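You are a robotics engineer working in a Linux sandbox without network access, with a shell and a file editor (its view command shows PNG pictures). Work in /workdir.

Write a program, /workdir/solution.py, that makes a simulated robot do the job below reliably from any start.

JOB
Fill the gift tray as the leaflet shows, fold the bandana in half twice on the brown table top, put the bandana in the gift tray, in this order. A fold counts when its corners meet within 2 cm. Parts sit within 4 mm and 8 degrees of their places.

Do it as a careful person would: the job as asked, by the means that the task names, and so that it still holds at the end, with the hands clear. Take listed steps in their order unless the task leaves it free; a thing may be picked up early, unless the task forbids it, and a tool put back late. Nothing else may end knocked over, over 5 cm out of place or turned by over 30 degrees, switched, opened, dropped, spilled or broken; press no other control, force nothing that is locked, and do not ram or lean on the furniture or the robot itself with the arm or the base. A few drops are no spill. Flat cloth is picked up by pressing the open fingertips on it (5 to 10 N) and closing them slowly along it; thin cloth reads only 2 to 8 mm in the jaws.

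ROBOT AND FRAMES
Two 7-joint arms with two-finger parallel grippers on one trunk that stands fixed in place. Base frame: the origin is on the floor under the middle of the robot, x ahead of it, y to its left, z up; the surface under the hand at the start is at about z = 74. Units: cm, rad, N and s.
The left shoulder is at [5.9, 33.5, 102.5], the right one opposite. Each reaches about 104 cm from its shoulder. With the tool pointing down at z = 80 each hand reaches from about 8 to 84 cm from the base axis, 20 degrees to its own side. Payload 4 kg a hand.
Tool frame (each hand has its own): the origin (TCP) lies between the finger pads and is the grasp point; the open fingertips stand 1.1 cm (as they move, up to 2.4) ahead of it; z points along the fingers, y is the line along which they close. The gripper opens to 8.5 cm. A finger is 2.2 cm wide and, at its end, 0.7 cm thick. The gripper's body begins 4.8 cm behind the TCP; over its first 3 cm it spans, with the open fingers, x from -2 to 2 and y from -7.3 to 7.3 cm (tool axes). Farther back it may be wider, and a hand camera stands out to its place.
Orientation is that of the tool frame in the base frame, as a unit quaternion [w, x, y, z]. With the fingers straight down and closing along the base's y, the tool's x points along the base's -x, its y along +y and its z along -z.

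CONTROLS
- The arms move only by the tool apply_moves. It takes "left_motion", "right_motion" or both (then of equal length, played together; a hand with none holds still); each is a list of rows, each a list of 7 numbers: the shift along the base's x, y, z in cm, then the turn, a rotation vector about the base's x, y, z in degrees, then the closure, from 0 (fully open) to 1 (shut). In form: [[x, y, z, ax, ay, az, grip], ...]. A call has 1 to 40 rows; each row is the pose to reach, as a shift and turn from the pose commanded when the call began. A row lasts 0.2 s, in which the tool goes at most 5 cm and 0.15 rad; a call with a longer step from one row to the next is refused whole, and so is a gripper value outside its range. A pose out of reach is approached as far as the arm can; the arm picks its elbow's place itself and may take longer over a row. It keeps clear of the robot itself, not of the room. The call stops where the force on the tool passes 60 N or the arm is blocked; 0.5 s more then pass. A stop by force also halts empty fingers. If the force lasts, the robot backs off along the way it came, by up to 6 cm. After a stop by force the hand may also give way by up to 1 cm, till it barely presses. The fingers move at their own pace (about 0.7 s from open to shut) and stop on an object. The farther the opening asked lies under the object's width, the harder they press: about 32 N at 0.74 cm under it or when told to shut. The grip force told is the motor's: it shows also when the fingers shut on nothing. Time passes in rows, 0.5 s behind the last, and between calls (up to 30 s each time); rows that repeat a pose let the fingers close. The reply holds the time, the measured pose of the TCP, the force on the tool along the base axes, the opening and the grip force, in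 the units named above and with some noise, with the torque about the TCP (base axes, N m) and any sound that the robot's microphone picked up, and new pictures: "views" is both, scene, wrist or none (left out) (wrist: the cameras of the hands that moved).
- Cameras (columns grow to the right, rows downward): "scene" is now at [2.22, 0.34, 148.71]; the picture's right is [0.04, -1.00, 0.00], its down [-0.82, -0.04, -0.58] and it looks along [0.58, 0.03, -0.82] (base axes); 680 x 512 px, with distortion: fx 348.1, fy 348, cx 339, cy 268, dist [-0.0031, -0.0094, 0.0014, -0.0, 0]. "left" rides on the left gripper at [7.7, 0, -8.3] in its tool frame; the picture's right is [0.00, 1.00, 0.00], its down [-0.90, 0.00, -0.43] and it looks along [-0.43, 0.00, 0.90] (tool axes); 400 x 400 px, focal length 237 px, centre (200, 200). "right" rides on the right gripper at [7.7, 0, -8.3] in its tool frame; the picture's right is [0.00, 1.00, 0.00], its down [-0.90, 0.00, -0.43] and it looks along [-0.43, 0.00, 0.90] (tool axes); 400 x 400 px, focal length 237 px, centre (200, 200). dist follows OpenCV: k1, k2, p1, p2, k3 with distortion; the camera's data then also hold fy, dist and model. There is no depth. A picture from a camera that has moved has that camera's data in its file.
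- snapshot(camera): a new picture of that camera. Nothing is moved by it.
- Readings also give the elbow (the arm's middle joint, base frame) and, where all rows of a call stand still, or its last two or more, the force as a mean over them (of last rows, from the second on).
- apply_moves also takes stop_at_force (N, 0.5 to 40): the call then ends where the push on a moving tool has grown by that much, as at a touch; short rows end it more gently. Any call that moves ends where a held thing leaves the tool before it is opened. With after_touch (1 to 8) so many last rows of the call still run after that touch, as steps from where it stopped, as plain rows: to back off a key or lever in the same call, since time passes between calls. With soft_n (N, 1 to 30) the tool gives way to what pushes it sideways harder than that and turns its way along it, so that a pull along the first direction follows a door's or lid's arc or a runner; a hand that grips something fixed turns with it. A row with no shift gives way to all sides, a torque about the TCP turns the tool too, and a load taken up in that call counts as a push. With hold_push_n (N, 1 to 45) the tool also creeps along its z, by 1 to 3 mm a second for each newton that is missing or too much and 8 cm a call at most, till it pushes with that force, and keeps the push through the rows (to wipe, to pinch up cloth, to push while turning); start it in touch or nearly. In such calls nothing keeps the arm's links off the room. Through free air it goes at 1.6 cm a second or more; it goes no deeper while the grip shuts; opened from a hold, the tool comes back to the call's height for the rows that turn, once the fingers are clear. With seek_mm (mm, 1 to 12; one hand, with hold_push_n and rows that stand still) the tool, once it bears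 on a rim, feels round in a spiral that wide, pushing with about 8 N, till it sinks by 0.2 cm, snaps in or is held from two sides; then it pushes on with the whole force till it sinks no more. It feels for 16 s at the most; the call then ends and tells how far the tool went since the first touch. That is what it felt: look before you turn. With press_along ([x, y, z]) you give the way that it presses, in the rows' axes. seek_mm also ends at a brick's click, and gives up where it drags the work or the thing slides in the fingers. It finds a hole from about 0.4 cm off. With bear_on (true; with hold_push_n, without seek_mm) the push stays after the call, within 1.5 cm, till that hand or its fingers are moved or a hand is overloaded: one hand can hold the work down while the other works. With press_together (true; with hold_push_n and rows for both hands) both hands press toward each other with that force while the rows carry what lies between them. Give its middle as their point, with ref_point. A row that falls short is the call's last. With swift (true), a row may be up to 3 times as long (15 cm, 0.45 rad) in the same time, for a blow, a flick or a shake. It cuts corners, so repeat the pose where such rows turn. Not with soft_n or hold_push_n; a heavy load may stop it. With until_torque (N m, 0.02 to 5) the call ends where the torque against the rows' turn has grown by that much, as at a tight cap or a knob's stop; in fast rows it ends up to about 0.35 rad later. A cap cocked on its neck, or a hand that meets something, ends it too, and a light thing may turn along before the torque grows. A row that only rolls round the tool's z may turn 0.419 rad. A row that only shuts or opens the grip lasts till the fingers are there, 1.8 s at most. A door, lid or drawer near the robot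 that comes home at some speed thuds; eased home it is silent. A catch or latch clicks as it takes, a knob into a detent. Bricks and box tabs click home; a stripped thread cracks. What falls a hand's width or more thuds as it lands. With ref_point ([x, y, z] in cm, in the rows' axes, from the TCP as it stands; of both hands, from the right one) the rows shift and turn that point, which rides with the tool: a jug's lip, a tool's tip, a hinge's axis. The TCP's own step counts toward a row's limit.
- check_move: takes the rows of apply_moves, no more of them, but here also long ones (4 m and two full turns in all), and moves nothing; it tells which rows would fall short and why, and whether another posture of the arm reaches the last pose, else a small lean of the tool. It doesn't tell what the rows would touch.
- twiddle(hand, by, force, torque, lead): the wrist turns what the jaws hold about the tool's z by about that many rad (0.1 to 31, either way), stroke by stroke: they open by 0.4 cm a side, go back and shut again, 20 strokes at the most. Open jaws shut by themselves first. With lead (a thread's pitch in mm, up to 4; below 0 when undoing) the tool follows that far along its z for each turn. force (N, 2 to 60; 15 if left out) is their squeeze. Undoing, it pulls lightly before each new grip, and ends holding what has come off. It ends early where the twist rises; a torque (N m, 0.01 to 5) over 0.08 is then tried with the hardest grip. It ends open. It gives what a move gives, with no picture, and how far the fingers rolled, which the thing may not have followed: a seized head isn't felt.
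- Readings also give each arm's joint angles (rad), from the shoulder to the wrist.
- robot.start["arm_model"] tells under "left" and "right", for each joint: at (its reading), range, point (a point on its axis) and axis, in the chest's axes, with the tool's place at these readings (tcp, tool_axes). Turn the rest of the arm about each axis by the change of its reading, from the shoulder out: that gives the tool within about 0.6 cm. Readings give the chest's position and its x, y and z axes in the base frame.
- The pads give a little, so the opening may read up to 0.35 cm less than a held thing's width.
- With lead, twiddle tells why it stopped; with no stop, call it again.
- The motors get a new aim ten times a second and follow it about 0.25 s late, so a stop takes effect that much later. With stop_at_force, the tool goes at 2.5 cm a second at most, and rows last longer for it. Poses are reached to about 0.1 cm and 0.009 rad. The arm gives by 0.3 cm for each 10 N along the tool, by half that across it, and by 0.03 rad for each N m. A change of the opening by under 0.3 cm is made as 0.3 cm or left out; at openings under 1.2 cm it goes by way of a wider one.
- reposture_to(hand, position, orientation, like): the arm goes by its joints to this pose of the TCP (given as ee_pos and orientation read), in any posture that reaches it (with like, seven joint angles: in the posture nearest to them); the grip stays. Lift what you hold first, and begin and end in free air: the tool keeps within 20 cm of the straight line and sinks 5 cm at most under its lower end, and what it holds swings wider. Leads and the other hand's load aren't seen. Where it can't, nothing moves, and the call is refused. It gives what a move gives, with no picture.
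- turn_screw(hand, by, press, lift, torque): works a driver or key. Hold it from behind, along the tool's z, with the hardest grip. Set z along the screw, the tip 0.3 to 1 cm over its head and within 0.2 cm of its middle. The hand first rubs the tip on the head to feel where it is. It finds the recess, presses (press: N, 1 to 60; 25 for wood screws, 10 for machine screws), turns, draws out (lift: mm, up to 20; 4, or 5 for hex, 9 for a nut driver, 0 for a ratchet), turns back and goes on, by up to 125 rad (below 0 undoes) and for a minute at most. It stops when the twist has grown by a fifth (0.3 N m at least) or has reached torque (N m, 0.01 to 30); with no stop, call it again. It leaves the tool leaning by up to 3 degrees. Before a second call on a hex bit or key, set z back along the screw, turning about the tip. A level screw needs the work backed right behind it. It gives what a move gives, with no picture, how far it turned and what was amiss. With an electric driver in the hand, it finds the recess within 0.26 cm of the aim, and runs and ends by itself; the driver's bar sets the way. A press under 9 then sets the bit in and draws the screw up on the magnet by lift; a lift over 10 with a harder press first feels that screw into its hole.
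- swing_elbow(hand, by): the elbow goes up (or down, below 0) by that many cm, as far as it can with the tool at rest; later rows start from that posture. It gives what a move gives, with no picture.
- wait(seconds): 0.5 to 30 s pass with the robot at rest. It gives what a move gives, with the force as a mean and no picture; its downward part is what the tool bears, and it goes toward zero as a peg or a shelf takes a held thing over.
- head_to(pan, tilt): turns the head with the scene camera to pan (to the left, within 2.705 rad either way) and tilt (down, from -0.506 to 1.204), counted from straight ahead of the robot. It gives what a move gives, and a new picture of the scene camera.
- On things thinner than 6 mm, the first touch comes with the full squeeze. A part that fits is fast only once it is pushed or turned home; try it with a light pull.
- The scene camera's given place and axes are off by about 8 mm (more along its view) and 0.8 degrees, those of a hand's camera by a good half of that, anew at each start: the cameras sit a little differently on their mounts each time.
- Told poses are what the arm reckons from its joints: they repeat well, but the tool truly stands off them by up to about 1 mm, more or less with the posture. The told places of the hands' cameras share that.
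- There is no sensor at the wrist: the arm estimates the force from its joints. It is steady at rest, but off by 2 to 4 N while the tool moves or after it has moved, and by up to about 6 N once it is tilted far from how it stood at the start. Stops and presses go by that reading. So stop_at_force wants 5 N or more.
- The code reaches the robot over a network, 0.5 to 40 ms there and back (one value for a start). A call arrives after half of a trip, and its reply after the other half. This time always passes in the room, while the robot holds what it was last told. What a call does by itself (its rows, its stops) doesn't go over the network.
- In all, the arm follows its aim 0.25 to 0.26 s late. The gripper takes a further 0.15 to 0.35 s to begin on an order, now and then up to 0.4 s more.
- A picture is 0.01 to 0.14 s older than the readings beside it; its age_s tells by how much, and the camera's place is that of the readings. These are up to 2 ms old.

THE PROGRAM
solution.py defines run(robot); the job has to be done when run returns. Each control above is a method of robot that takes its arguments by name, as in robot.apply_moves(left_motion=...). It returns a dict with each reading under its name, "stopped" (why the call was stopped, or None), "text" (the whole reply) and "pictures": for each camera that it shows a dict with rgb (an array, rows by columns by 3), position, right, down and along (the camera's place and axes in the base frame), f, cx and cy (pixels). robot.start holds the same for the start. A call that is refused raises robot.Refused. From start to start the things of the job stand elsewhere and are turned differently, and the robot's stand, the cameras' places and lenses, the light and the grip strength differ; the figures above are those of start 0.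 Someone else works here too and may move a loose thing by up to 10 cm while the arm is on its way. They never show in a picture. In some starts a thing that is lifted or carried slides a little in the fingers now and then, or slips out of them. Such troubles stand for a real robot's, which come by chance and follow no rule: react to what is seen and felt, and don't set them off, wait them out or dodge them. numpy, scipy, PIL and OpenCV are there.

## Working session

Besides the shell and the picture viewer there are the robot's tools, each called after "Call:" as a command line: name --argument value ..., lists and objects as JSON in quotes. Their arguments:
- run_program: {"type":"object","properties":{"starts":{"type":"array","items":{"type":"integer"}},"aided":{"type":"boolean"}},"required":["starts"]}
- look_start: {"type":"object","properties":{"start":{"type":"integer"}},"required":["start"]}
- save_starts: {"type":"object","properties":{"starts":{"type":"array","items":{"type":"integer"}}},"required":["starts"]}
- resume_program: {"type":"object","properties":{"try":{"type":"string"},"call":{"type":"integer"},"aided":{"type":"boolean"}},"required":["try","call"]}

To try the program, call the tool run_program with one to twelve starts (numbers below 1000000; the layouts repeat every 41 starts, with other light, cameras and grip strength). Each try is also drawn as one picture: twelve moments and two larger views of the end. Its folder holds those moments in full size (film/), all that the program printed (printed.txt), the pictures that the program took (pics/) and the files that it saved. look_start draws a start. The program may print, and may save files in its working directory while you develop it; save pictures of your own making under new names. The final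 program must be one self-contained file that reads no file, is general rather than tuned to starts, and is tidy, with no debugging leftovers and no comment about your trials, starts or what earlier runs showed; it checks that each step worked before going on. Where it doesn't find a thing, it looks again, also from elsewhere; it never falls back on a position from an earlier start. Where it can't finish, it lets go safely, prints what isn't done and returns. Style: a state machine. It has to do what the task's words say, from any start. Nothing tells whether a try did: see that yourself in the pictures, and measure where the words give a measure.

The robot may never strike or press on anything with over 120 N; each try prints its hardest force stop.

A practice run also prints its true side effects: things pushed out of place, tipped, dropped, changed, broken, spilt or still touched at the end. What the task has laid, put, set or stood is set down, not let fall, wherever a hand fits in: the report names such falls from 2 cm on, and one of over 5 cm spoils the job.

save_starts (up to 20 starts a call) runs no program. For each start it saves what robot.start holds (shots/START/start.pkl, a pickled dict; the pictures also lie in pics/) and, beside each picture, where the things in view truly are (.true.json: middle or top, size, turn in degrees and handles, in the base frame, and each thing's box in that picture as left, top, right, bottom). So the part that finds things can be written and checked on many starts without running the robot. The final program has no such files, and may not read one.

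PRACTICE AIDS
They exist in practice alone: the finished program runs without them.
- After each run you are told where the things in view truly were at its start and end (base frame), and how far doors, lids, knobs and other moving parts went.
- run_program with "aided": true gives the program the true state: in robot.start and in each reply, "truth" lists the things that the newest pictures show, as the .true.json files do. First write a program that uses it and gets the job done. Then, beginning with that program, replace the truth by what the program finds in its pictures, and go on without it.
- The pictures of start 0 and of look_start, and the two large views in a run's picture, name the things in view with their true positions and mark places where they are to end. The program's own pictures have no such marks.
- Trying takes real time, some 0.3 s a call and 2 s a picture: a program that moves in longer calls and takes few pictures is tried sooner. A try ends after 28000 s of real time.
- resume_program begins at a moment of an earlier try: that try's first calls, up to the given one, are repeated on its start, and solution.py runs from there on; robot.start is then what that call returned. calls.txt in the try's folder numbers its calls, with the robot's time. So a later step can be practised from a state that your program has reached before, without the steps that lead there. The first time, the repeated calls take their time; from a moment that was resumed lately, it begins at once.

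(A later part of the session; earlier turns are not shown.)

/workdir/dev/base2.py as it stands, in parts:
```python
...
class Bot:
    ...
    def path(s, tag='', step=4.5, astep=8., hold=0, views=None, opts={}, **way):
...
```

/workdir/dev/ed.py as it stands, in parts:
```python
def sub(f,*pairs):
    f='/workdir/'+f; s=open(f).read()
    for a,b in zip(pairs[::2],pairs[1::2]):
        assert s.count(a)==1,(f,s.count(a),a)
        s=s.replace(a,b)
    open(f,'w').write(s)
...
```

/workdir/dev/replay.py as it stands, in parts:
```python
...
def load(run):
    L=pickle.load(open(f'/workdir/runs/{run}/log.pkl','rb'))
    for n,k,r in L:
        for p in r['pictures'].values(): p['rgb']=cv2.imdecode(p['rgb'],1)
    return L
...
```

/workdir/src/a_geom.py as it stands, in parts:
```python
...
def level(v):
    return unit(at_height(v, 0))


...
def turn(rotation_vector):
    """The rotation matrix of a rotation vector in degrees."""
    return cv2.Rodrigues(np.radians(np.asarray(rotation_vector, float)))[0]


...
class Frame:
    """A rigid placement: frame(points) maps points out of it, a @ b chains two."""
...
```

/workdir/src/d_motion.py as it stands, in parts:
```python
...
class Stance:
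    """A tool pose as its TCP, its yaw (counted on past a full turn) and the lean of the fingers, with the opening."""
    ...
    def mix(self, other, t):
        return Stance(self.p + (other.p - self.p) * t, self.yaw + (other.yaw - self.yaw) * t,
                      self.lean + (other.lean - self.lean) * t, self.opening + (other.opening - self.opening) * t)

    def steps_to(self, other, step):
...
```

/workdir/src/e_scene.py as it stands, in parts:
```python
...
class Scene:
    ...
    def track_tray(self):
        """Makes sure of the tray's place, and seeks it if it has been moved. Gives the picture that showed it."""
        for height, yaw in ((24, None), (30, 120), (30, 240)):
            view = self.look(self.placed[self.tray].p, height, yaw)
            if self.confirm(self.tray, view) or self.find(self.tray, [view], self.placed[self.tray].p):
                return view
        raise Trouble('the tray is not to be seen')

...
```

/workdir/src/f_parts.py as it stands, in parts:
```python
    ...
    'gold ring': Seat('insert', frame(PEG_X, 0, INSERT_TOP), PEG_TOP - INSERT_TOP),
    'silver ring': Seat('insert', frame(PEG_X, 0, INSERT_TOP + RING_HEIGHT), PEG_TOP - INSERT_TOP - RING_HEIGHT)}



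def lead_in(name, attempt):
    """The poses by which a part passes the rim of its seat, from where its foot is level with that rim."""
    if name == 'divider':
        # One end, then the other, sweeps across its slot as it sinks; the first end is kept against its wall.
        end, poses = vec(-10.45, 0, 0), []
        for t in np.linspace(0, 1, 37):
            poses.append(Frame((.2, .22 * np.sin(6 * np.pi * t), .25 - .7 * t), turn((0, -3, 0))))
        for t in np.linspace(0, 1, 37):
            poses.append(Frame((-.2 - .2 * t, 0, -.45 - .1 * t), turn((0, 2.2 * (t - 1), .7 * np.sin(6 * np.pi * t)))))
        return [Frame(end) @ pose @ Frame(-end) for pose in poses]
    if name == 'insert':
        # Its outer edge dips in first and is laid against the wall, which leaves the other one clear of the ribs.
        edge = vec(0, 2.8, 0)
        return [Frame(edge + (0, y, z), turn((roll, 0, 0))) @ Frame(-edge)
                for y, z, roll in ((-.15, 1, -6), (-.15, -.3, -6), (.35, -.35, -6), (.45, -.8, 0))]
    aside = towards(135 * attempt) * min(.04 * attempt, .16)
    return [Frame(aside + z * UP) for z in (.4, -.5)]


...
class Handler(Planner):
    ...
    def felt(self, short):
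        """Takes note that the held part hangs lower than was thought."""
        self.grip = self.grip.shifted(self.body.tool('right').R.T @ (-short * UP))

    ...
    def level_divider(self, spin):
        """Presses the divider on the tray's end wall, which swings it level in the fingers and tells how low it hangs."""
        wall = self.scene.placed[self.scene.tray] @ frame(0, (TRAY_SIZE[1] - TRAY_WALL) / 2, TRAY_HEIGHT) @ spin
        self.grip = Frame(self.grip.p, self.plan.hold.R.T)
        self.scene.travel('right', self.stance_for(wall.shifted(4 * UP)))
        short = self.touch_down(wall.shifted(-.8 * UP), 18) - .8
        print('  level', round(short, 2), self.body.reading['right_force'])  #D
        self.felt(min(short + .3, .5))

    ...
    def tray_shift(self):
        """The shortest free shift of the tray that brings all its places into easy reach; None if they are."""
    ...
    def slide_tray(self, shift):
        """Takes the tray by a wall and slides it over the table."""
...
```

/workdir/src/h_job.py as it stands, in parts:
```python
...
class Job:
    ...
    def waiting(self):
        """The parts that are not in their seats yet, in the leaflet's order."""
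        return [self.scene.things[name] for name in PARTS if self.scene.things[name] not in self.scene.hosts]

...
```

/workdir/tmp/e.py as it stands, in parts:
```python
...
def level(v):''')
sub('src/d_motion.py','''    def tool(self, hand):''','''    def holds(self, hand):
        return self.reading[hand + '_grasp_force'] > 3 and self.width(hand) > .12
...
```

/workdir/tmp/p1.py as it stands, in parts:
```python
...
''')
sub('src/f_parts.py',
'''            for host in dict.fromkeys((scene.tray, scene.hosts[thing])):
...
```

```bash
cd /workdir; cat src/g_cloth.py
```

```text
# ---------------------------------------------------------------- handling the bandana

class Outline:
    """The bandana as one picture shows it lying at about the level z: its border, its four corners and its area."""

    def __init__(self, view, z):
        self.view, self.z = view, z
        borders = cv2.findContours(view.cloth().astype(np.uint8), cv2.RETR_EXTERNAL, cv2.CHAIN_APPROX_NONE)[0]
        pixels = max(borders, key=cv2.contourArea, default=np.zeros((1, 1, 2), int))[:, 0]
        self.border = view.ground(pixels, z)
        flat = self.border[:, :2].astype(np.float32)
        self.area, self.corners = cv2.contourArea(flat), at_level(cv2.boxPoints(cv2.minAreaRect(flat)), z)
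        hidden = view.cover({})[pixels[:, 1], pixels[:, 0]] | ~view.inside(pixels, 2)
        self.whole = self.area > 60 and hidden.mean() < .02
        for band in (2, 1) if self.whole else ():
            self.corners = np.array([self.corner(*np.roll(self.corners, -k, 0)[[0, 1, 3]], band) for k in range(4)])
        self.middle = self.corners.mean(0)

    def corner(self, point, one, other, band):
        """Where the two stretches of the border cross that run from about this point toward its two neighbours."""
        lines = []
        for end in (one, other):
            along, aside, _ = frame(*point, heading(end - point)).inv(self.border).T
            near = (along > 1) & (along < .45 * norm(end - point)) & (np.abs(aside) < band)
            if near.sum() < 8:
                return point
            dx, dy, x, y = cv2.fitLine(self.border[near, :2].astype(np.float32), cv2.DIST_L1, 0, .01, .01).ravel()
            lines.append((-dy, dx, dx * y - dy * x))
        return at_height(np.linalg.lstsq(np.array(lines)[:, :2], np.array(lines)[:, 2], rcond=None)[0], self.z)

    def halving(self, toward):
        """The frame of the middle line that runs across this heading, and the size along and across that heading."""
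        sides = np.roll(self.corners, -1, 0) - self.corners
        a, b, c, d = np.roll(self.corners, -np.argmax(sides @ towards(toward)), 0)
        across = (c + d - a - b) / 2
        return frame(*self.middle[:2], TABLE, nearest_turn(heading(across) + 90, toward, 180)), vec(norm(b + c - a - d) / 2, norm(across))

    def folds(self):
        """How often the bandana is folded in half, by the lengths of its sides; None if they fit no neat fold."""
        sides = np.sort(norm(np.roll(self.corners, -1, 0) - self.corners, axis=1))
        print('  sides', sides, self.area)  #D
        for count, halves, (under, over) in ((0, (2, 2, 2, 2), (5, 2)), (1, (1, 1, 2, 2), (2.2, 1.5)), (2, (1, 1, 1, 1), (2.2, 1.5))):
            excess = sides - np.multiply(halves, CLOTH_SIDE / 2)
            if -under < excess.min() and excess.max() < over:
                return count
        return None

    def dots(self):
        """The middles of the pattern's white dots."""
        view = self.view
        _, _, blobs, middles = cv2.connectedComponentsWithStats((view.cloth() & ~view.colour['teal']).astype(np.uint8))
        points = view.ground(middles, self.z)
        across, down = (norm(view.ground(middles + step, self.z) - points, axis=1) for step in np.eye(2))
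        area = blobs[:, cv2.CC_STAT_AREA] * across * down
        return points[(area > .55) & (area < 2) & (blobs[:, cv2.CC_STAT_AREA] > .55 * blobs[:, 2:4].max(1) ** 2)]

    def middle_line(self, toward, span):
        """As halving, but through the cloth's own middle at two places span apart, which the dots tell whatever its wrinkles.

        Also tells how much slack lies between these places."""
        line, size = self.halving(toward)
        dots = line.inv(self.dots())[:, :2]
        offsets, strays = dots - DOT_PITCH * np.round(dots / DOT_PITCH), []
        for place in (-span / 2, span / 2):
            weights = np.exp(-(norm(dots - (0, place), axis=1) / 8) ** 2) * (np.abs(offsets[:, 0]) < 1.1)
            if (weights > .25).sum() < 4:
                raise Trouble('the pattern of the bandana is not to be made out')
            strays.append(np.polyfit(dots[:, 1] - place, offsets, 1, w=weights)[1])
        (shift, _), (skew, slack) = np.mean(strays, 0), strays[0] - strays[1]
        print('  dots', len(dots), np.array(strays).ravel(), size)  #D
        return line @ frame(shift, 0, 0, np.degrees(skew / span)), size[1], slack

    def unmoved_in(self, view):
        """Whether a later picture shows the pattern in the same place."""
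        points = self.middle + np.array(list(itertools.product(*[np.arange(-22, 22, .4)] * 2, [0])))
        points = points[view.sees(points, {}) & self.view.sees(points, {}) & (norm(points - view.eye.p, axis=1) < 26)]
        then, now = (v.sample(v.project(points)[None], v.colour['teal'].astype(np.float32))[0] for v in (self.view, view))
        print('  unmoved', len(points), likeness(then, now))  #D
        return likeness(then, now) > .6


def likeness(a, b):
    return unit(a - a.mean()) @ unit(b - b.mean()) if len(a) else 0.


def symmetry(view, line, most):
    """How well the pattern's two halves agree about a frame's y axis, which may be turned by most degrees."""
    white = cv2.GaussianBlur((view.cloth() & ~view.colour['teal'] & ~view.colour['black']).astype(np.float32), (0, 0), 3)
    grid, hidden = np.array(list(itertools.product(np.arange(3, 10, .25), np.arange(-14, 14, .25), [0]))), view.cover({}).astype(np.float32)

    def agreement(angle, shift):
        pixels = np.array([view.project((line @ frame(shift, 0, 0, angle))(grid * (side, 1, 1))) for side in (1, -1)])
        return likeness(*view.sample(pixels, white)[:, (view.inside(pixels) & (view.sample(pixels, hidden) < .1)).all(0)])

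    best = 0, 0
    for scale in (1, .2):
        angles, shifts = np.clip(best[0] + scale * np.linspace(-most, most, 11), -most, most), best[1] + scale * np.linspace(-1.2, 1.2, 13)
        best = max(itertools.product(angles, shifts), key=lambda guess: agreement(*guess))
    print('! sym %.1f %.2f %.2f' % (*best, agreement(*best)))  #D
    return agreement(*best)


class Crease:
    """A fold line in the fingers, and the way that it is to take.

    hands tells for each hand its place along the line, its lean along it and the side that it faces. A waypoint is
    the x, y and z of the fingertips' middle, the heading in which the line leads, and how far the fingers tilt back."""

    def __init__(self, body, hands, opening, take, lift, lay):
        self.body, self.hands, self.opening = body, hands, opening
        self.take, self.lift, self.lay = vec(*take), np.array(lift, float), np.array(lay, float)

    def spread(self, by):
        """The same with the hands farther apart."""
        hands = {hand: (place + np.sign(place) * by / 2, lean, side) for hand, (place, lean, side) in self.hands.items()}
        return Crease(self.body, hands, self.opening, self.take, self.lift, self.lay)

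    def tool(self, hand, waypoint, opening):
        place, lean, side = self.hands[hand]
        line = frame(*waypoint[:4]).shifted(1.1 * abs(np.sin(np.radians(lean))) * UP)
        axes = line.R @ turn((0, waypoint[4], 0)) @ turn((lean, 0, 0)) @ turn((0, 0, 90 * side)) @ FINGERS_DOWN
        return Frame(line((0, place, 0)) - axes[:, 2] * tip_reach(opening), axes)

    def ways(self, waypoints, opening=0., step=None):
        """Each hand's stances at the waypoints, or at every step between them."""
        if step:
            counts = [int(max(norm((b - a)[:3]) / step, np.abs((b - a)[3:]).max() / 5)) + 2 for a, b in zip(waypoints, waypoints[1:])]
            waypoints = np.vstack([np.linspace(a, b, n)[1:] for a, b, n in zip(waypoints, waypoints[1:], counts)])
        ways = {}
        for hand in self.hands:
            yaw = self.body.arms[hand].stance(self.tool(hand, self.take, 0), 0).yaw - self.take[3]
            ways[hand] = [Stance.of(self.tool(hand, waypoint, opening), yaw + waypoint[3], opening) for waypoint in waypoints]
        return ways

    def strain(self):
        """How awkward the way is for the arms; without end where one can't reach or would come too near the trunk."""
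        cost = 0
        for hand, waypoint in itertools.product(self.hands, [self.take, self.lift[-1], *self.lay]):
            arm, tool = self.body.arms[hand], self.tool(hand, waypoint, 0)
            span, twist = arm.span(tool), self.ways([waypoint])[hand][0].yaw - arm.bearing(tool.p) - 180
            if not ARM_SPAN[0] + 3 < span < ARM_SPAN[1] or norm(tool((0, 0, -WRIST_TO_TCP))[:2]) < 27 or abs(twist) > 170:
                return np.inf
            cost += (max(span - 64, 40 - span, 0) / 8) ** 2 + (twist / 170) ** 4 + (self.hands[hand][1] / 40) ** 2
        return cost


def draping(end, length, tilts):
    """The waypoints by which a hanging length of cloth brushes the table, so that it trails, and is laid."""
    steps = (length + 6.3, length + 1.8, tilts[0]), (length - 1.7, length - 1.2, tilts[0]), (0, 1, tilts[1])
    return [(*(end[:2] - back * towards(end[2])[:2]), TABLE + height, end[2], tilt) for back, height, tilt in steps]


class Folder:
    """Folds the bandana by lifting its middle line and laying it down trailing, and carries it by its last crease."""

    def __init__(self, body, scene):
        self.body, self.scene = body, scene
        self.place, self.leading, self.folds = scene.cloth_middle, 180., 0   # leading: the heading of its last crease

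    def outline(self):
        """Looks at the bandana from above, from place after place until one picture shows all of it."""
        for further, spin in ((0, 0), (5, 0), (10, 30), (16, -90), (24, 90)):
            yaw = nearest_turn(self.leading - self.body.arms['right'].bearing(self.place), 180, 180 if self.folds == 1 else 90)
            view = self.scene.look(at_height(self.place, TABLE), (44, 24, 24)[self.folds] + further, yaw + spin)
            outline = Outline(view, self.scene.floor(self.place[None]).item() + (.12, .4, .6)[self.folds])
            print('  outline', outline.whole, round(outline.area), outline.corners[:, :2].ravel())  #D
            if outline.area > 60:
                self.place = outline.middle
            if outline.whole:
                return outline
        raise Trouble('the bandana is not to be seen whole')

    def free_ends(self, ideal, headings, run, width):
        """Places and headings (x, y, heading) to which the cloth can be laid over bare table, the best first."""
        scene, ends = self.scene, []
        swept = np.array([(x, y, 1) for x in np.linspace(-run, 2.5, 7) for y in np.linspace(-width / 2, width / 2, 7)])
        for x, y, toward in itertools.product(range(36, 76, 2), range(-24, 33, 4), headings):
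            points = frame(x, y, TABLE, toward)(swept)
            if scene.on_table(points[[0, 6, -7, -1]]) and scene.clearance(points) > 2.9:
                ends.append(vec(x, y, toward))
        return sorted(ends, key=ideal)

    def clears(self, crease, length, width, *ignored):
        """Whether the hands, and the cloth while it hangs from them, keep off the things all along the way."""
        fingers = np.vstack(hand_points(2))
        way = np.vstack([np.linspace(a, b, 4) for a, b in zip([crease.lift[-1], *crease.lay], crease.lay)])
        hanging = np.array([(x, y, z) for x in (-2, 2) for y in np.linspace(-width / 2, width / 2, 7) for z in (-length - 1, -length / 2)])
        return (all(self.scene.clearance(crease.tool(hand, waypoint, 0)(fingers), *ignored) > .6 for hand in crease.hands for waypoint in way)
                and all(self.scene.clearance(frame(*waypoint[:4])(hanging)) > .5 for waypoint in way[:4]))

    def approach(self, crease):
        """The ways by which the hands, one after the other, come beside their places, and then together over them."""
        ways = {hand: [self.body.stance(hand)] for hand in crease.hands}
        over = crease.ways([crease.take + (0, 0, 5, 0, 0)], crease.opening)
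        for hand in sorted(crease.hands, reverse=True):
            aside = over[hand][0].but(by=(-2, 8 if hand == 'left' else -8, 3))
            for stance in self.scene.way(ways[hand][0], aside):
                for other, way in ways.items():
                    way.append(stance if other == hand else way[-1])
        return {hand: way[1:] + over[hand] for hand, way in ways.items()}

    def easiest(self, creases, length, width, *ignored):
        """Of the creases, each with a cost, the best that the arms can carry through; None if there is none."""
        ranked = sorted(((cost + crease.strain(), crease) for cost, crease in creases), key=lambda entry: entry[0])
        for cost, crease in ranked[:150]:
            if cost < np.inf and self.clears(crease, length, width, *ignored):
                onward = crease.ways(np.vstack([crease.take, crease.lift, crease.lay]))
                ways = {hand: way + onward[hand] for hand, way in self.approach(crease).items()}
                if self.body.can_go_together(ways) if 'left' in ways else self.body.can_go('right', ways['right']):
                    print('! crease', round(cost, 1), *[np.array(v) for v in crease.hands.values()], crease.take[[0, 1, 3]], crease.lay[-1][[0, 1, 3]])  #D
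                    return crease
        return None

    def carry(self, crease, waypoints, step, opening=0., rest=0):
        stopped = self.body.go(crease.ways(waypoints, opening, step), rest=rest)
        if stopped:
            raise Trouble(f'the bandana could not be carried on: {stopped}')

    def hover(self, crease, outline):
        """Brings the open hands over the line. False if the bandana has been moved meanwhile."""
        stopped = self.body.go(self.approach(crease))
        if stopped:
            raise Trouble(f'the hands did not get to the bandana: {stopped}')
        return outline.unmoved_in(self.body.view('right'))

    def knead(self, crease, pushes, waypoints, openings):
        """Presses the fingertips on the cloth and takes them slowly through the openings, the left hand a little ahead."""
        rows = {}
        for hand, push in pushes.items():
            way = [crease.ways([waypoint], opening)[hand][0] for waypoint, opening in zip(waypoints, openings)]
            pressing = [self.body.arms[hand].braced(stance, push) for stance in way]
            later = 2 * (hand == 'right')
            rows[hand] = ([pressing[0].but(by=.03 * push * UP)] + pressing[:1] * (2 + later) + pressing + pressing[-1:] * (3 - later)
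                          + [way[-1].but(by=.3 * UP)] * 2)
        self.body.send(rows, {})

    def pinch(self, crease, pushes, closing=None):
        """Gathers the cloth between the fingers, which shut along the waypoints closing if there are any."""
        closing = closing or [crease.take] * 9
        self.body.go(crease.ways([closing[0] + (0, 0, .8, 0, 0)], crease.opening), step=2)
        moved()  #D
        self.knead(crease, pushes, closing, np.linspace(crease.opening, 0, len(closing)))
        moved(crease)  #D

    def even(self, crease, most):
        """Whether each hand's picture shows that it has gathered as much cloth from one side as from the other."""
        line = frame(*crease.take[:4])
        return min(symmetry(self.body.view(hand), line @ frame(0, place, .2), most) for hand, (place, _, _) in crease.hands.items()) > .88

    def holds(self, crease, least, most=9.):
        return all(least < self.body.width(hand) < most for hand in crease.hands)

    def let_go(self, crease, waypoint, opening, onward=0.):
        """Opens the fingers, and draws them off the crease the way that they lean."""
        tilt = np.radians(waypoint[4])
        lifted = waypoint + (0, 0, opening / 2 * abs(np.sin(tilt)), 0, 0)
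        off = lifted + np.r_[(4 * np.sin(tilt) + onward) * towards(waypoint[3])[:2], 4 * np.cos(tilt), 0, 0]
        self.body.go(crease.ways([lifted], opening))
        self.body.go(crease.ways([off, off + (0, 0, 8, 0, -waypoint[4])], opening), step=2.5)

    def lift_and_lay(self, crease, least):
        """Lifts what the fingers have pinched and lays it down. False if it wasn't held, and has been left as it was."""
        low = crease.take + (crease.lift[0] - crease.take) * 3.5 / (crease.lift[0] - crease.take)[2]
        self.carry(crease, [crease.take, low], 1.5, rest=1)
        print('  low', [self.body.width(hand) for hand in crease.hands])  #D
        if not self.holds(crease, least):
            self.carry(crease, [low, crease.take + (0, 0, .7, 0, 0)], 1.5)
            return False
        self.carry(crease, [low, *crease.lift, crease.lay[0]], 2, rest=3)
        probe('hang', crease.lay[0][3])  #D
        self.carry(crease, crease.lay, 1.5)
        probe('laid', crease.lay[-1][3])  #D
        return True

    def finish(self, crease, held, least, slack=0.):
        """Lays the fold if it is well held, or else strokes the pinch out again; then takes the left hand away."""
        if held and self.lift_and_lay(crease.spread(slack), least):
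            self.let_go(crease.spread(slack), crease.lay[-1], 2.4)
            self.leading, self.folds = crease.lay[-1][3], self.folds + 1
            self.place = at_height(crease.lay[-1], TABLE) - 6 * towards(self.leading)
        else:
            print('! undo', [self.body.width(hand) for hand in crease.hands])  #D
            self.knead(crease, dict.fromkeys(crease.hands, 8), [crease.take] * 6, np.linspace(0, crease.opening + .8, 6))
            self.let_go(crease, crease.take + (0, 0, 1, 0, 0), crease.opening + .8)
        self.scene.park('left')

    def press(self, point, push=0., shift=np.zeros(3), spin=0.):
        """Presses the shut fingers on the bandana at a point, and slides and turns them. False if the hand can't do that."""
        arm, now, hand = self.body.arms['right'], self.body.stance('right'), np.vstack(hand_points(0))
        yaws = sorted((arm.bearing(point) + yaw for yaw in (180, 135, 225, 90, 270)), key=lambda yaw: abs(yaw - now.yaw))
        for lean, yaw in itertools.product((0, 15, 30, 45), yaws):
            down = Stance.by_tips(point, yaw, lean * level(point + shift / 2 - arm.shoulder), 0)
            down = down.but(by=(point[2] - down.tool(hand)[:, 2].min()) * UP)
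            end = Stance(down.p + shift, yaw + spin, down.lean, 0)
            over, way = down.but(by=6 * UP), [down, arm.braced(down, push), arm.braced(end, push), end, end.but(by=6 * UP)]
            if (all(self.scene.clearance(stance.tool(hand)) > .3 and arm.span(stance.tool) < ARM_SPAN[1] for stance in (down, end))
                    and self.body.can_go('right', self.scene.way(now, over) + way)):
                self.scene.travel('right', over, CRUISE - 4)
                self.body.move('right', *way, step=1)
                return True
        return False

    def draw_smooth(self, outline):
        """Draws the open bandana by its right side toward the middle of the table: it trails, and its wrinkles even out."""
        line, (_, width) = outline.halving(180)
        tow, facing, draws = width / 2 - 2.5, heading(line.R[:, 1]), []
        start = line((0, tow, .1))
        square = np.array(list(itertools.product(*[np.linspace(-width / 2, width / 2, 7)] * 2, [1])))
        for course, length in itertools.product(range(-130, -59, 5), range(7, 35, 3)):
            trailing = course + 2 * np.degrees(np.arctan(np.tan(np.radians(facing - course) / 2) * np.exp(-length / tow)))
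            shift = length * towards(course)
            end = frame(*(start + shift - tow * towards(trailing)), trailing)
            overhang = max(self.scene.table[0, 0] - end(square)[:, 0].min(), 0)
            if self.scene.clearance(end(square)) > 2.9:
                cost = ((end.p[0] - 53) / 14) ** 2 + ((end.p[1] - 6) / 8) ** 2 + ((trailing + 90) / 12) ** 2 + overhang ** 2
                draws.append((cost, shift, trailing - facing, end.p))
        for _, shift, spin, self.place in sorted(draws, key=lambda draw: draw[0]):
            if self.press(start, 4, shift, spin):
                print('! draw', line.p[:2], round(facing), self.place[:2], round(facing + spin), self.body.stance('right').lean)  #D
                return
        raise Trouble('the bandana cannot be drawn smooth')

    def first_fold(self, outline, attempt):
        """Both hands take the middle line near its ends, and lay the bandana toward the robot."""
        line, width, slack = outline.middle_line(180, 8 * DOT_PITCH)
        place, opening = CLOTH_SIDE / 2 - 2 - slack / 2, (3.2, 5.7)[attempt % 2]
        take, length, creases = vec(*line((0, 0, .1)), heading(line.R[:, 0]) % 360, 0), (CLOTH_SIDE - opening) / 2, []

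        def ideal(end):
            return (norm(end[:2] - (49, 4)) / 8) ** 2

        ends = self.free_ends(ideal, [180], 24, 35)[:16]
        for end, tilts, left, right in itertools.product(ends, ((15, 30), (30, 30), (15, 20)), (0, 15), (0, -15, -30)):
            hands = {'left': (-place, left, 1), 'right': (place, right, -1)}
            lay = draping(end, length, tilts)
            crease = Crease(self.body, hands, opening, take, [(*take[:2], lay[0][2], take[3], tilts[0])], lay)
            creases.append((ideal(end) + (30 - tilts[1]) / 5, crease))
        crease = self.easiest(creases, length, width)
        if crease is None:
            self.draw_smooth(outline)
        if crease is None or not self.hover(crease, outline):
            return self.scene.park('left')
        self.pinch(crease, {'left': 8, 'right': 8})
        self.finish(crease, self.holds(crease, .12) and (attempt > 3 or self.even(crease, 4)), .12, slack)

    def second_fold(self, outline, attempt):
        """The hands stand one behind the other on the middle line and take both layers."""
        line, width, _ = outline.middle_line(self.leading + 90, 9)
        opening = (6, 5.6, 6.4)[attempt % 3]
        take, length, creases = vec(*line((0, 0, .2)), heading(line.R[:, 0]) % 360, 0), (CLOTH_SIDE - opening) / 2 + 1, []

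        def ideal(end):
            return (norm(end[:2] - 12 * towards(end[2])[:2] - (53, 17)) / 8) ** 2

        ends = self.free_ends(ideal, [take[3]], 24, 20)[:20]
        for end, tilt, (left, right) in itertools.product(ends, (15, 30), ((0, 25), (10, 35), (20, 45))):
            hands = {'left': (width / 2 - 3.6, left, -1), 'right': (3.4 - width / 2, right, 1)}
            lay = draping(end, length, (tilt, 30))
            creases.append((ideal(end), Crease(self.body, hands, opening, take, [(*take[:2], lay[0][2], take[3], 0)], lay)))
        crease = self.easiest(creases, length, width)
        if crease is None:
            raise Trouble('there is no room for the second fold')
        if not self.hover(crease, outline):
            return self.scene.park('left')
        self.pinch(crease, {'left': 25, 'right': 15})
        self.finish(crease, self.holds(crease, .26, .7) and (attempt > 3 or self.even(crease, 2)), .26)

    def stow(self, outline):
        """One finger pins the folded bandana while the other gathers its crease; it is drawn in over a wall of the tray."""
        tray = self.scene.placed[self.scene.tray]
        line, (size, width) = outline.halving(self.leading)
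        held, opening, creases = 5.5, 6.7, []
        length = size - held
        closing = [vec(*line((size / 2 - held + w / 2, 0, .3)), heading(line.R[:, 0]), np.degrees(np.arcsin(min(.35 / (w + .35), .35))))
                   for w in np.linspace(opening, 0, 8)]
        for entry, winding, tilt, lean, side in itertools.product((0, 90, 180), (0, 360, -360), (0, 20, -20, 35), (0, 15, -15, 30, -30), (1, -1)):
            take = closing[-1]
            bed = tray @ frame(0, BED_Y, TRAY_WALL, entry)
            toward = nearest_turn(heading(bed.R[:, 0]), take[3]) + winding
            lift = [(*line((size / 2 - held - length * (1 - np.cos(a)), 0, .3 + (length + 1.5) * np.sin(a))), take[3], take[4]) for a in np.radians((25, 50, 70, 90))]
            lift.append((*lift[-1][:2], TABLE + length + 10, take[3], tilt))
            end = length - size / 2 + .5
            lay = [(*bed((x, 0, z)), toward, t) for x, z, t in ((-15, length + 9, tilt), (-15, length + 1, tilt), (-7, length, tilt),
                                                               (end - 4, 4, 8), (end, 1, 8))]
            creases.append((abs(tilt) / 30, Crease(self.body, {'right': (0, lean, side)}, opening, take, lift, lay)))
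        crease = self.easiest(creases, length, width)
        if crease is None:
            raise Trouble('there is no way into the tray')
        if not self.hover(crease, outline):
            return False
        self.pinch(crease, {'right': 10}, closing)
        laid = self.holds(crease, .33) and self.lift_and_lay(crease, .26)
        self.let_go(crease, crease.lay[-1] if laid else crease.take + (0, 0, .7, 0, 0), 2.6, 2)
        if laid:
            self.place, self.leading = tray((0, BED_Y, 0)), crease.lay[-1][3]
        return laid

    def overhang(self, outline):
        """How far the bandana reaches beyond its bed in the tray; below zero if it lies within."""
        bed = self.scene.placed[self.scene.tray] @ frame(0, BED_Y)
        return (np.abs(bed.inv(outline.border)[:, :2]) - (TRAY_SIZE[0] / 2 - TRAY_WALL, TRAY_SIZE[1] / 2 - TRAY_WALL + BED_Y)).max()

    def smooth(self, outline):
        """Pats the crease down that was gripped, and slides the bandana to the middle of its bed."""
        line, (size, width) = outline.halving(self.leading)
        shift = at_height(self.scene.placed[self.scene.tray]((0, BED_Y, 0)) - outline.middle, 0)
        top = TRAY_WALL + .55
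        self.press(line((size / 2 - 2, 0, top)))
        self.press(line((size / 2 - 2.5, 2.5 - width / 2, top)))
        if norm(shift) > 1:
            self.press(line((0, 0, top)) + 4 * unit(shift), shift=shift)

    def put_down(self):
        """Lowers whatever the hands hold of the bandana, and lets go."""
        holding = [hand for hand in HANDS if self.body.asked[hand] == 0 and self.body.width(hand) > .12]
        if holding:
            self.body.go({hand: [self.body.stance(hand).but(z=TABLE + 3.5)] for hand in holding}, step=.5, stop_at_force=8)
            self.place = self.body.tool(holding[0]).p
        self.body.go({hand: [self.body.stance(hand).but(opening=2.4)] for hand in HANDS})
```

```bash
cd /workdir; cat src/h_job.py; cat dev/e_job.py; cat dev/build.sh; cat dev/ed.py
```

```text
# ---------------------------------------------------------------- the job

MOST_ATTEMPTS = 7                                   # at one state, for one part or fold


class Job:
    """The state machine. Each state does one step, checks it, and gives the state to go on with."""

    def __init__(self, robot):
        self.body = Body(robot)
        self.scene = Scene(self.body)
        self.handler = Handler(self.body, self.scene)
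        self.folder = self.part = self.outline = None
        self.drawn = self.stowed = False
        self.visits, self.attempt = collections.Counter(), 0

    def run(self):
        state = self.survey
        while state:
            key = state.__name__, self.part, self.folder and self.folder.folds
            self.attempt = self.visits[key]
            self.visits[key] += 1
            print('STATE', key[0], self.part and self.part.name, self.attempt); keep_state(self, key[0])  #D
            try:
                state = state() if self.attempt < MOST_ATTEMPTS else self.give_up()
            except Exception as trouble:            # a step that failed, a refused call or a picture that makes no sense
                print(f'{key[0]}: {trouble}')
                print('!', key[0], self.part and self.part.name, str(trouble)[:90]); traceback.print_exc(file=sys.stdout)  #D
                state = self.recover if self.attempt < MOST_ATTEMPTS else None

    def waiting(self):
        """The parts that are not in their seats yet, in the leaflet's order."""
        return [self.scene.things[name] for name in PARTS if self.scene.things[name] not in self.scene.hosts]

    # ---- filling the tray

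    def survey(self):
        self.scene.survey(self.attempt)
        self.folder = Folder(self.body, self.scene)
        return self.find_parts

    def find_parts(self):
        for thing in self.waiting():
            if thing not in self.scene.placed:
                self.scene.locate(thing)
        return self.fetch_tray

    def fetch_tray(self):
        shift = self.handler.tray_shift() if self.waiting() else None
        if shift is not None:
            print('! shift', shift)  #D
            self.handler.slide_tray(shift)
            self.scene.track_tray()
        return self.next_part

    def next_part(self):
        self.part = next(iter(self.waiting()), None)
        return self.take_part if self.part else self.check_tray

    def take_part(self):
        """Grips the part so that it can be seated, or failing that so that it can be stood in a better place."""
        handler, thing = self.handler, self.part
        if thing not in self.scene.placed:
            self.scene.locate(thing)
        plan = handler.devise(thing, handler.seat_goals(thing))
        if plan:
            plan.final = True
        plan = plan or handler.devise(thing, handler.free_goals(thing))
        if plan is None:
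            raise Trouble(f'there is no way to grip the {thing.name}')
        if not handler.take(plan):
            return self.take_part
        handler.lift()
        return self.seat_part if plan.final else self.set_part_down

    def seat_part(self):
        return self.check_part if self.handler.seat() else self.set_part_down

    def set_part_down(self):
        self.handler.set_down()
        return self.take_part

    def check_part(self):
        """A part that doesn't show in its seat, not even after a new look at the whole tray, has to be sought."""
        scene, thing = self.scene, self.part
        if self.handler.sits(thing, self.handler.looks_at(thing)):
            return self.next_part
        print('! not seated', thing.name)  #D
        scene.track_tray()
        if not self.handler.sits(thing, self.handler.looks_at(thing)):
            print('! not seated twice', thing.name)  #D
            scene.forget(thing, scene.placed[thing].p)
        return self.next_part

    def check_tray(self):
        """All parts have to show in their seats still, but for the ring that lies under the other."""
        view = self.scene.track_tray()
        for thing in [self.scene.things[name] for name in PARTS if name != 'gold ring']:
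            if not self.handler.sits(thing, itertools.chain([view], self.handler.looks_at(thing))):
                print(f'the {thing.name} does not show in its seat')
                print('! unsure', thing.name)  #D
        off_centre = abs(self.handler.misfit(self.scene.insert)[0][0]) > .27
        return self.centre_insert if off_centre and self.attempt < 3 else self.check_bandana

    def centre_insert(self):
        print('! centre', self.handler.misfit(self.scene.insert)[0])  #D
        self.handler.centre_insert()
        return self.check_tray

    # ---- the bandana

    def check_bandana(self):
        """Tells from a picture how far the bandana has got."""
        folder = self.folder
        self.outline = folder.outline()
        folds = self.outline.folds()
        probe('seen%s' % folds, folder.leading)  #D
        if folds == 2 and folder.overhang(self.outline) < 4 or self.stowed:
            return self.smooth_bandana
        if folds is None or folds > folder.folds:
            print('the bandana does not lie neatly')
            print('! untidy', np.sort(norm(np.roll(self.outline.corners, -1, 0) - self.outline.corners, axis=1)))  #D
            folds = folder.folds
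        folder.folds = folds
        return (self.fold_once if self.drawn else self.draw_bandana, self.fold_again, self.stow_bandana)[folds]

    def draw_bandana(self):
        self.folder.draw_smooth(self.outline)
        self.drawn = True
        return self.check_bandana

    def fold_once(self):
        self.folder.first_fold(self.outline, self.attempt)
        return self.check_bandana

    def fold_again(self):
        self.folder.second_fold(self.outline, self.attempt)
        return self.check_bandana

    def stow_bandana(self):
        self.stowed = self.folder.stow(self.outline)
        return self.check_bandana

    def smooth_bandana(self):
        if self.attempt and self.folder.overhang(self.outline) < 0:
            return self.finish
        self.folder.smooth(self.outline)
        return self.check_bandana

    # ---- ending, and getting over a step that failed

    def finish(self):
        self.scene.park('right')
        print('the tray is filled, and the folded bandana lies in it')

    def free_hands(self):
        body, handler = self.body, self.handler
        if handler.grip is not None and body.holds('right'):
            self.scene.track_tray()
            handler.set_down()
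        elif handler.grip is not None:
            self.scene.forget(handler.plan.thing, body.tool('right').p)
            handler.let_go(WIDE_OPEN / 2)
        elif self.folder:
            self.folder.put_down()
        self.scene.park(*HANDS)

    def recover(self):
        self.free_hands()
        if self.folder is None:
            return self.survey
        self.scene.track_tray()
        return self.find_parts if self.waiting() else self.check_bandana

    def give_up(self):
        left = [f'seating the {thing.name}' for thing in self.waiting()]
        left += ['the first fold', 'the second fold'][self.folder.folds if self.folder else 0:] + ['laying the bandana in its bed']
        print('not done: ' + ', '.join(left))
        print('! GAVE UP', left[0])  #D
        if self.body.holds('right') or self.body.holds('left'):
            self.body.go({hand: [self.body.stance(hand).but(z=TABLE + 2.5)] for hand in HANDS if self.body.holds(hand)}, step=.5, stop_at_force=6)
        self.body.go({hand: [self.body.stance(hand).but(opening=min(self.body.width(hand) + 2, WIDE_OPEN))] for hand in HANDS})
        self.scene.park(*HANDS)


def run(robot):
    Job(robot).run()
import os,json,fcntl
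def next_job():
    with open('/workdir/tmp/queue.txt','r+') as f:
        fcntl.flock(f,fcntl.LOCK_EX); L=f.read().strip().split('\n'); f.seek(0); f.truncate(); f.write('\n'.join(L[1:]))
    print('! job',L[0]); return L[0]
def setup(robot):
    global J,body,scene,RB
    if 'arm_model' not in robot.start: robot.start={**robot.start,'arm_model':pickle.load(open('/workdir/shots/0/start.pkl','rb'))['arm_model']}
    RB=robot; J=Job(robot); body,scene=J.body,J.scene
    for h in HANDS: body.asked[h]=0 if body.holds(h) else min(8.5,body.width(h))
def old(s):
    global F
    st=pickle.load(open(f'/workdir/tmp/state_{s}.pkl','rb'))
    for n,(m,c,b) in st['cams'].items(): k=body.cameras[n]; k.mount,k.calibrated,k.brown=m,c,b
    scene.placed[scene.leaflet]=Frame(*st['leaflet']); t=st['truth']['gift tray']; scene.placed[scene.tray]=frame(*t['centre'][:2],TABLE,t['yaw'])
    scene.cloth_middle=at_height(st['cloth'][:,0].mean(0),TABLE); lp=scene.placed[scene.leaflet].p
    scene.table=np.array(st['table']); scene.table=scene.table if scene.table.shape==(2,2) else np.array([scene.table[:,0].min(0),np.maximum(scene.table[:,0].max(0),lp[:2])])
    for n in PARTS: h=scene.things[SEATS[n].host]; scene.placed[scene.things[n]]=scene.placed[h]@SEATS[n].pose; scene.hosts[scene.things[n]]=h
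    RB.truth={**{NM.get(k,k):v for k,v in st['truth'].items()},**RB.truth}
    F=J.folder=Folder(body,scene)
def state(run,call):
    global F
    st=pickle.load(open(f'/workdir/runs/{run}/states.pkl','rb'))[call]; T=scene.things
    for n,(m,c,b) in st['cams'].items(): k=body.cameras[n]; k.mount,k.calibrated,k.brown=m,c,b
    scene.placed={T[n]:Frame(*p) for n,p in st['placed'].items()}; scene.hosts={T[a]:T[b] for a,b in st['hosts'].items()}; scene.__dict__.update(st['scene'])
    F=J.folder=Folder(body,scene); F.place,F.leading,F.folds=st['folder']; J.drawn,J.stowed=st['job']; body.asked.update(st['asked']); RB.truth={**st['truth'],**RB.truth}
def go(first='check_bandana',until=None,**kw):
    P.update(kw)
    if until:
        def stop(): return None
        setattr(J,until,stop)
    J.survey,keep=getattr(J,first),J.survey
    J.run()
def exp(robot):
    setup(robot); exec(next_job(),globals())
def pinches(*settings):
    """pinch, look, undo, draw a little, again"""
    F.draw_smooth(F.outline()); body.can_go_together=lambda w:True
    def finish(crease,held,least):
        body.view('left'); rows={}
        for h in HANDS:
            way=[crease.ways([crease.take],w)[h][0] for w in np.linspace(0,crease.opening+1,5)]
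            rows[h]=[body.arms[h].braced(s,6) for s in way[:1]*2+way+way[-1:]]+[way[-1].but(by=k*UP) for k in (.5,3,6,9)]
        body.send(rows,{}); scene.park('left'); F.place=at_height(crease.take,TABLE); return True
    F.finish=finish; F.__dict__['_sp']=Crease.spread; Crease.spread=lambda s,b:None
    for kw in settings:
        P.update(kw); print('!',kw); F.first_fold(F.outline(),0)
cd /workdir; cat src/*.py dev/wrap.py "$@" > solution.py; python3 -m py_compile solution.py
def sub(f,*pairs):
    f='/workdir/'+f; s=open(f).read()
    for a,b in zip(pairs[::2],pairs[1::2]):
        assert s.count(a)==1,(f,s.count(a),a)
        s=s.replace(a,b)
    open(f,'w').write(s)
def between(f,a,b,new):
    f='/workdir/'+f; s=open(f).read(); assert s.count(a)==1,(s.count(a),a); i=s.index(a); j=s.index(b,i+1) if b else len(s)
    open(f,'w').write(s[:i]+new+s[j:])
```

```bash
cd /workdir; cat > tmp/e1.py <<'EOF'
import sys; sys.path.insert(0,'dev')
from ed import *
sub('src/f_parts.py',
"self.felt(min(short + .3, .5))","self.felt(np.clip(short + .05, -.5, .5))",
".25 - .7 * t), turn((0, -3, 0))",".25 - .8 * t), turn((0, -3, 0))",
"Frame((-.2 - .2 * t, 0, -.45 - .1 * t), turn((0, 2.2 * (t - 1), .7 * np.sin(6 * np.pi * t))))","Frame((-.2 - .2 * t, 0, -.55 - .1 * t), turn((0, 2.4 * (t - 1), .9 * np.sin(6 * np.pi * t))))",
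"""RING_HEIGHT)}



def lead_in""","""RING_HEIGHT)}


def lead_in""")
sub('src/h_job.py',
"""        shift = self.handler.tray_shift() if self.waiting() else None
        if shift is not None:
            print('! shift', shift)  #D
            self.handler.slide_tray(shift)
            self.scene.track_tray()
        return self.next_part
""","""        shift = self.handler.tray_shift() if self.waiting() and self.attempt < 4 else None
        if shift is None:
            return self.next_part
        print('! shift', shift)  #D
        self.handler.slide_tray(shift)
        self.scene.track_tray()
        return self.fetch_tray
""")
sub('src/d_motion.py',
"""        return Stance(self.p + (other.p - self.p) * t, self.yaw + (other.yaw - self.yaw) * t,
                      self.lean + (other.lean - self.lean) * t, self.opening + (other.opening - self.opening) * t)
""","""        \"\"\"The stance part of the way to another. A lean that has gone round with the yaw does so on the way: the load stays level.\"\"\"
        spin, lean, final = other.yaw - self.yaw, complex(*self.lean), complex(*other.lean)
        round_with = min((0, np.radians(spin)), key=lambda angle: abs(final * np.exp(-1j * angle) - lean))
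        lean = (lean + (final * np.exp(-1j * round_with) - lean) * t) * np.exp(1j * round_with * t)
        return Stance(self.p + (other.p - self.p) * t, self.yaw + spin * t, (lean.real, lean.imag), self.opening + (other.opening - self.opening) * t)
""")
EOF
python3 tmp/e1.py; sh dev/build.sh; cat dev/replay.py dev/off.py tmp/t8.py; python3 -c "
import pickle
for s in (55,48,50,57,62):
    d=pickle.load(open(f'runs/093_start{s}/states.pkl','rb')); print(s,[(k,v['name']) for k,v in d.items()][-14:])
"; grep -h '^!' runs/093_start55/calls.log | tail -22
```

```text
import sys,os,pickle,cv2,numpy as np
class Done(Exception): pass
def load(run):
    L=pickle.load(open(f'/workdir/runs/{run}/log.pkl','rb'))
    for n,k,r in L:
        for p in r['pictures'].values(): p['rgb']=cv2.imdecode(p['rgb'],1)
    return L
class Replay:
    class Refused(Exception): pass
    def __init__(s,run): s.L=load(run); s.start=s.L[0][2]; s.i=0
    def __getattr__(s,name):
        def call(**kw):
            s.i+=1
            while s.i<len(s.L) and s.L[s.i][0]!=name and name=='snapshot': s.i+=1
            if s.i>=len(s.L): raise Done()
            if s.L[s.i][0]!=name: s.i-=1
            return s.L[s.i][2]
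        return call
if __name__=='__main__':
    os.makedirs('/workdir/tmp/rp',exist_ok=True); os.chdir('/workdir/tmp/rp')
    G={}; exec(compile(open('/workdir/solution.py').read(),'/workdir/solution.py','exec'),G)
    for r in sys.argv[1:]:
        G['run'](Replay(r)); print('==',r); print(''.join(l for l in open('calls.log') if not l[0].isdigit()))
# offline harness: solution.py namespace + replay of a run's log
import sys,os; sys.path.insert(0,'/workdir/dev')
from replay import *
os.makedirs('/workdir/tmp/rp',exist_ok=True); os.chdir('/workdir/tmp/rp')
exec(compile(open('/workdir/solution.py').read(),'/workdir/solution.py','exec'),globals())
def begin(run):
    global LOG
    LOG=Logged(Replay(run)); setup(LOG)
import sys,re; sys.path.insert(0,'/workdir/dev')
from replay import *
rows=[]
for run in sys.argv[1:]:
    L=load(run); log=open(f'/workdir/runs/{run}/calls.log').read(); part=log[log.index('STATE stow_bandana'):]
    idx=[int(x) for x in re.findall(r'^(\d+) snaps',part,re.M)]; print(run,idx)
    print('\n'.join(l[:130] for l in part.split('\n')[:16] if 'apply' in l))
    ims=[cv2.resize(list(L[i][2]['pictures'].values())[0]['rgb'][:,:,::-1],(380,380)) for i in [idx[k] for k in (1,2,4,5,-1)]]
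    rows.append(np.hstack(ims))
cv2.imwrite('/workdir/tmp/m.png',np.vstack(rows))
55 [(173, 'check_part'), (174, 'next_part'), (180, 'check_bandana'), (183, 'draw_bandana'), (185, 'check_bandana'), (188, 'fold_once'), (206, 'check_bandana'), (209, 'fold_again'), (228, 'check_bandana'), (233, 'stow_bandana'), (247, 'check_bandana'), (250, 'smooth_bandana'), (256, 'check_bandana'), (261, 'smooth_bandana')]
48 [(414, 'check_part'), (415, 'next_part'), (417, 'check_bandana'), (420, 'draw_bandana'), (422, 'check_bandana'), (425, 'fold_once'), (443, 'check_bandana'), (446, 'fold_again'), (466, 'check_bandana'), (470, 'stow_bandana'), (483, 'check_bandana'), (486, 'smooth_bandana'), (490, 'check_bandana'), (493, 'smooth_bandana')]
50 [(223, 'stow_bandana'), (237, 'check_bandana'), (240, 'smooth_bandana'), (246, 'check_bandana'), (249, 'smooth_bandana'), (255, 'check_bandana'), (258, 'smooth_bandana'), (264, 'check_bandana'), (267, 'smooth_bandana'), (273, 'check_bandana'), (276, 'smooth_bandana'), (282, 'check_bandana'), (285, 'smooth_bandana'), (291, 'check_bandana')]
57 [(193, 'check_part'), (194, 'next_part'), (199, 'check_bandana'), (202, 'draw_bandana'), (204, 'check_bandana'), (207, 'fold_once'), (225, 'check_bandana'), (228, 'fold_again'), (247, 'check_bandana'), (251, 'stow_bandana'), (265, 'check_bandana'), (268, 'smooth_bandana'), (272, 'check_bandana'), (275, 'smooth_bandana')]
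62 [(167, 'check_part'), (168, 'next_part'), (170, 'check_bandana'), (173, 'draw_bandana'), (175, 'check_bandana'), (178, 'fold_once'), (196, 'check_bandana'), (199, 'fold_again'), (218, 'check_bandana'), (221, 'stow_bandana'), (235, 'check_bandana'), (238, 'smooth_bandana'), (242, 'check_bandana'), (245, 'smooth_bandana')]
! seen0 pairs 32.8(32.8 -0.4 -0.1) 32.8(-0.6 -32.8 -0.1) top 75.5 0.0
! crease 3.0 [-14.52   0.     1.  ] [14.52  0.   -1.  ] [ 70.64   6.65 178.95] [ 54.   4. 180.]
! pinch at 16.3 16.3 -16.5 -16.5 in 1.3 1.3 1.2 1.4 tilt 0.33 w 0.22 0.25
! sym 1.8 -0.16 0.90
! sym -1.1 1.44 0.98
! hang pairs 0.8(0.7 0.1 0.3) 1.3(1.1 -0.2 0.6) top 91.8 0.22 0.25
! laid pairs 0.4(0.3 0.0 0.2) 0.4(0.3 -0.1 0.2) top 76.2 0.22 0.25
! seen1 pairs 0.4(0.4 0.0 0.2) 0.5(0.4 -0.1 0.2) top 75.0
! crease 7.9 [ 4.75 10.   -1.  ] [-4.95 35.    1.  ] [ 60.78   4.26 270.62] [ 62.     8.   270.62]
! pinch at -16.7 16.7 16.8 -16.7 in 2.6 2.6 2.8 2.7 tilt 0.18 w 0.36 0.32
! sym 0.6 0.20 0.99
! sym 0.8 0.12 0.99
! hang 1.4 al 0.2 -0.1 -0.6 0.4 sd 0.5 0.1 -0.5 -0.1 z -0.2 -0.3 0.1 0.3 top 92.9 0.36 0.32
! laid 1.5 al 0.4 0.2 -0.9 0.3 sd 0.4 0.1 -0.4 -0.1 top 77.5 0.36 0.32
! seen2 1.5 al 0.5 0.2 -0.9 0.2 sd 0.4 0.2 -0.4 -0.1 top 76.0
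! crease 4.0 [ 0 15  1] [ 62.77  10.29 -90.4 ] [  70.05  -54.51 -178.7 ]
! pinch at -11.9 -11.6 -10.6 -11.7 in -1.0 -1.8 -1.7 -0.9 tilt -19.14 w 0.4
! hang 3.0 al 0.3 -0.1 -0.4 0.2 sd 0.3 0.1 0.0 -0.5 z 0.9 -0.8 -1.5 1.4 top 97.2 0.4
! laid 2.4 al -0.1 0.2 0.2 -0.2 sd -0.5 0.3 1.2 -0.9 z -0.5 0.6 0.5 -0.5 top 78.4 0.4
! seen2 2.3 al -0.1 0.2 0.2 -0.2 sd -0.5 0.3 1.2 -0.9 z -0.6 0.6 0.4 -0.5 top 77.8
! seen2 2.4 al -0.5 0.6 0.6 -0.8 sd -0.4 0.1 1.0 -0.7 z -0.5 0.7 0.4 -0.5 top 76.6 0.0
! END divider -0.08 -0.13 -0.00 insert -0.01 0.04 -0.00 | cloth 2.4 at 0.3 -0.8 top 76.6 real 949
```

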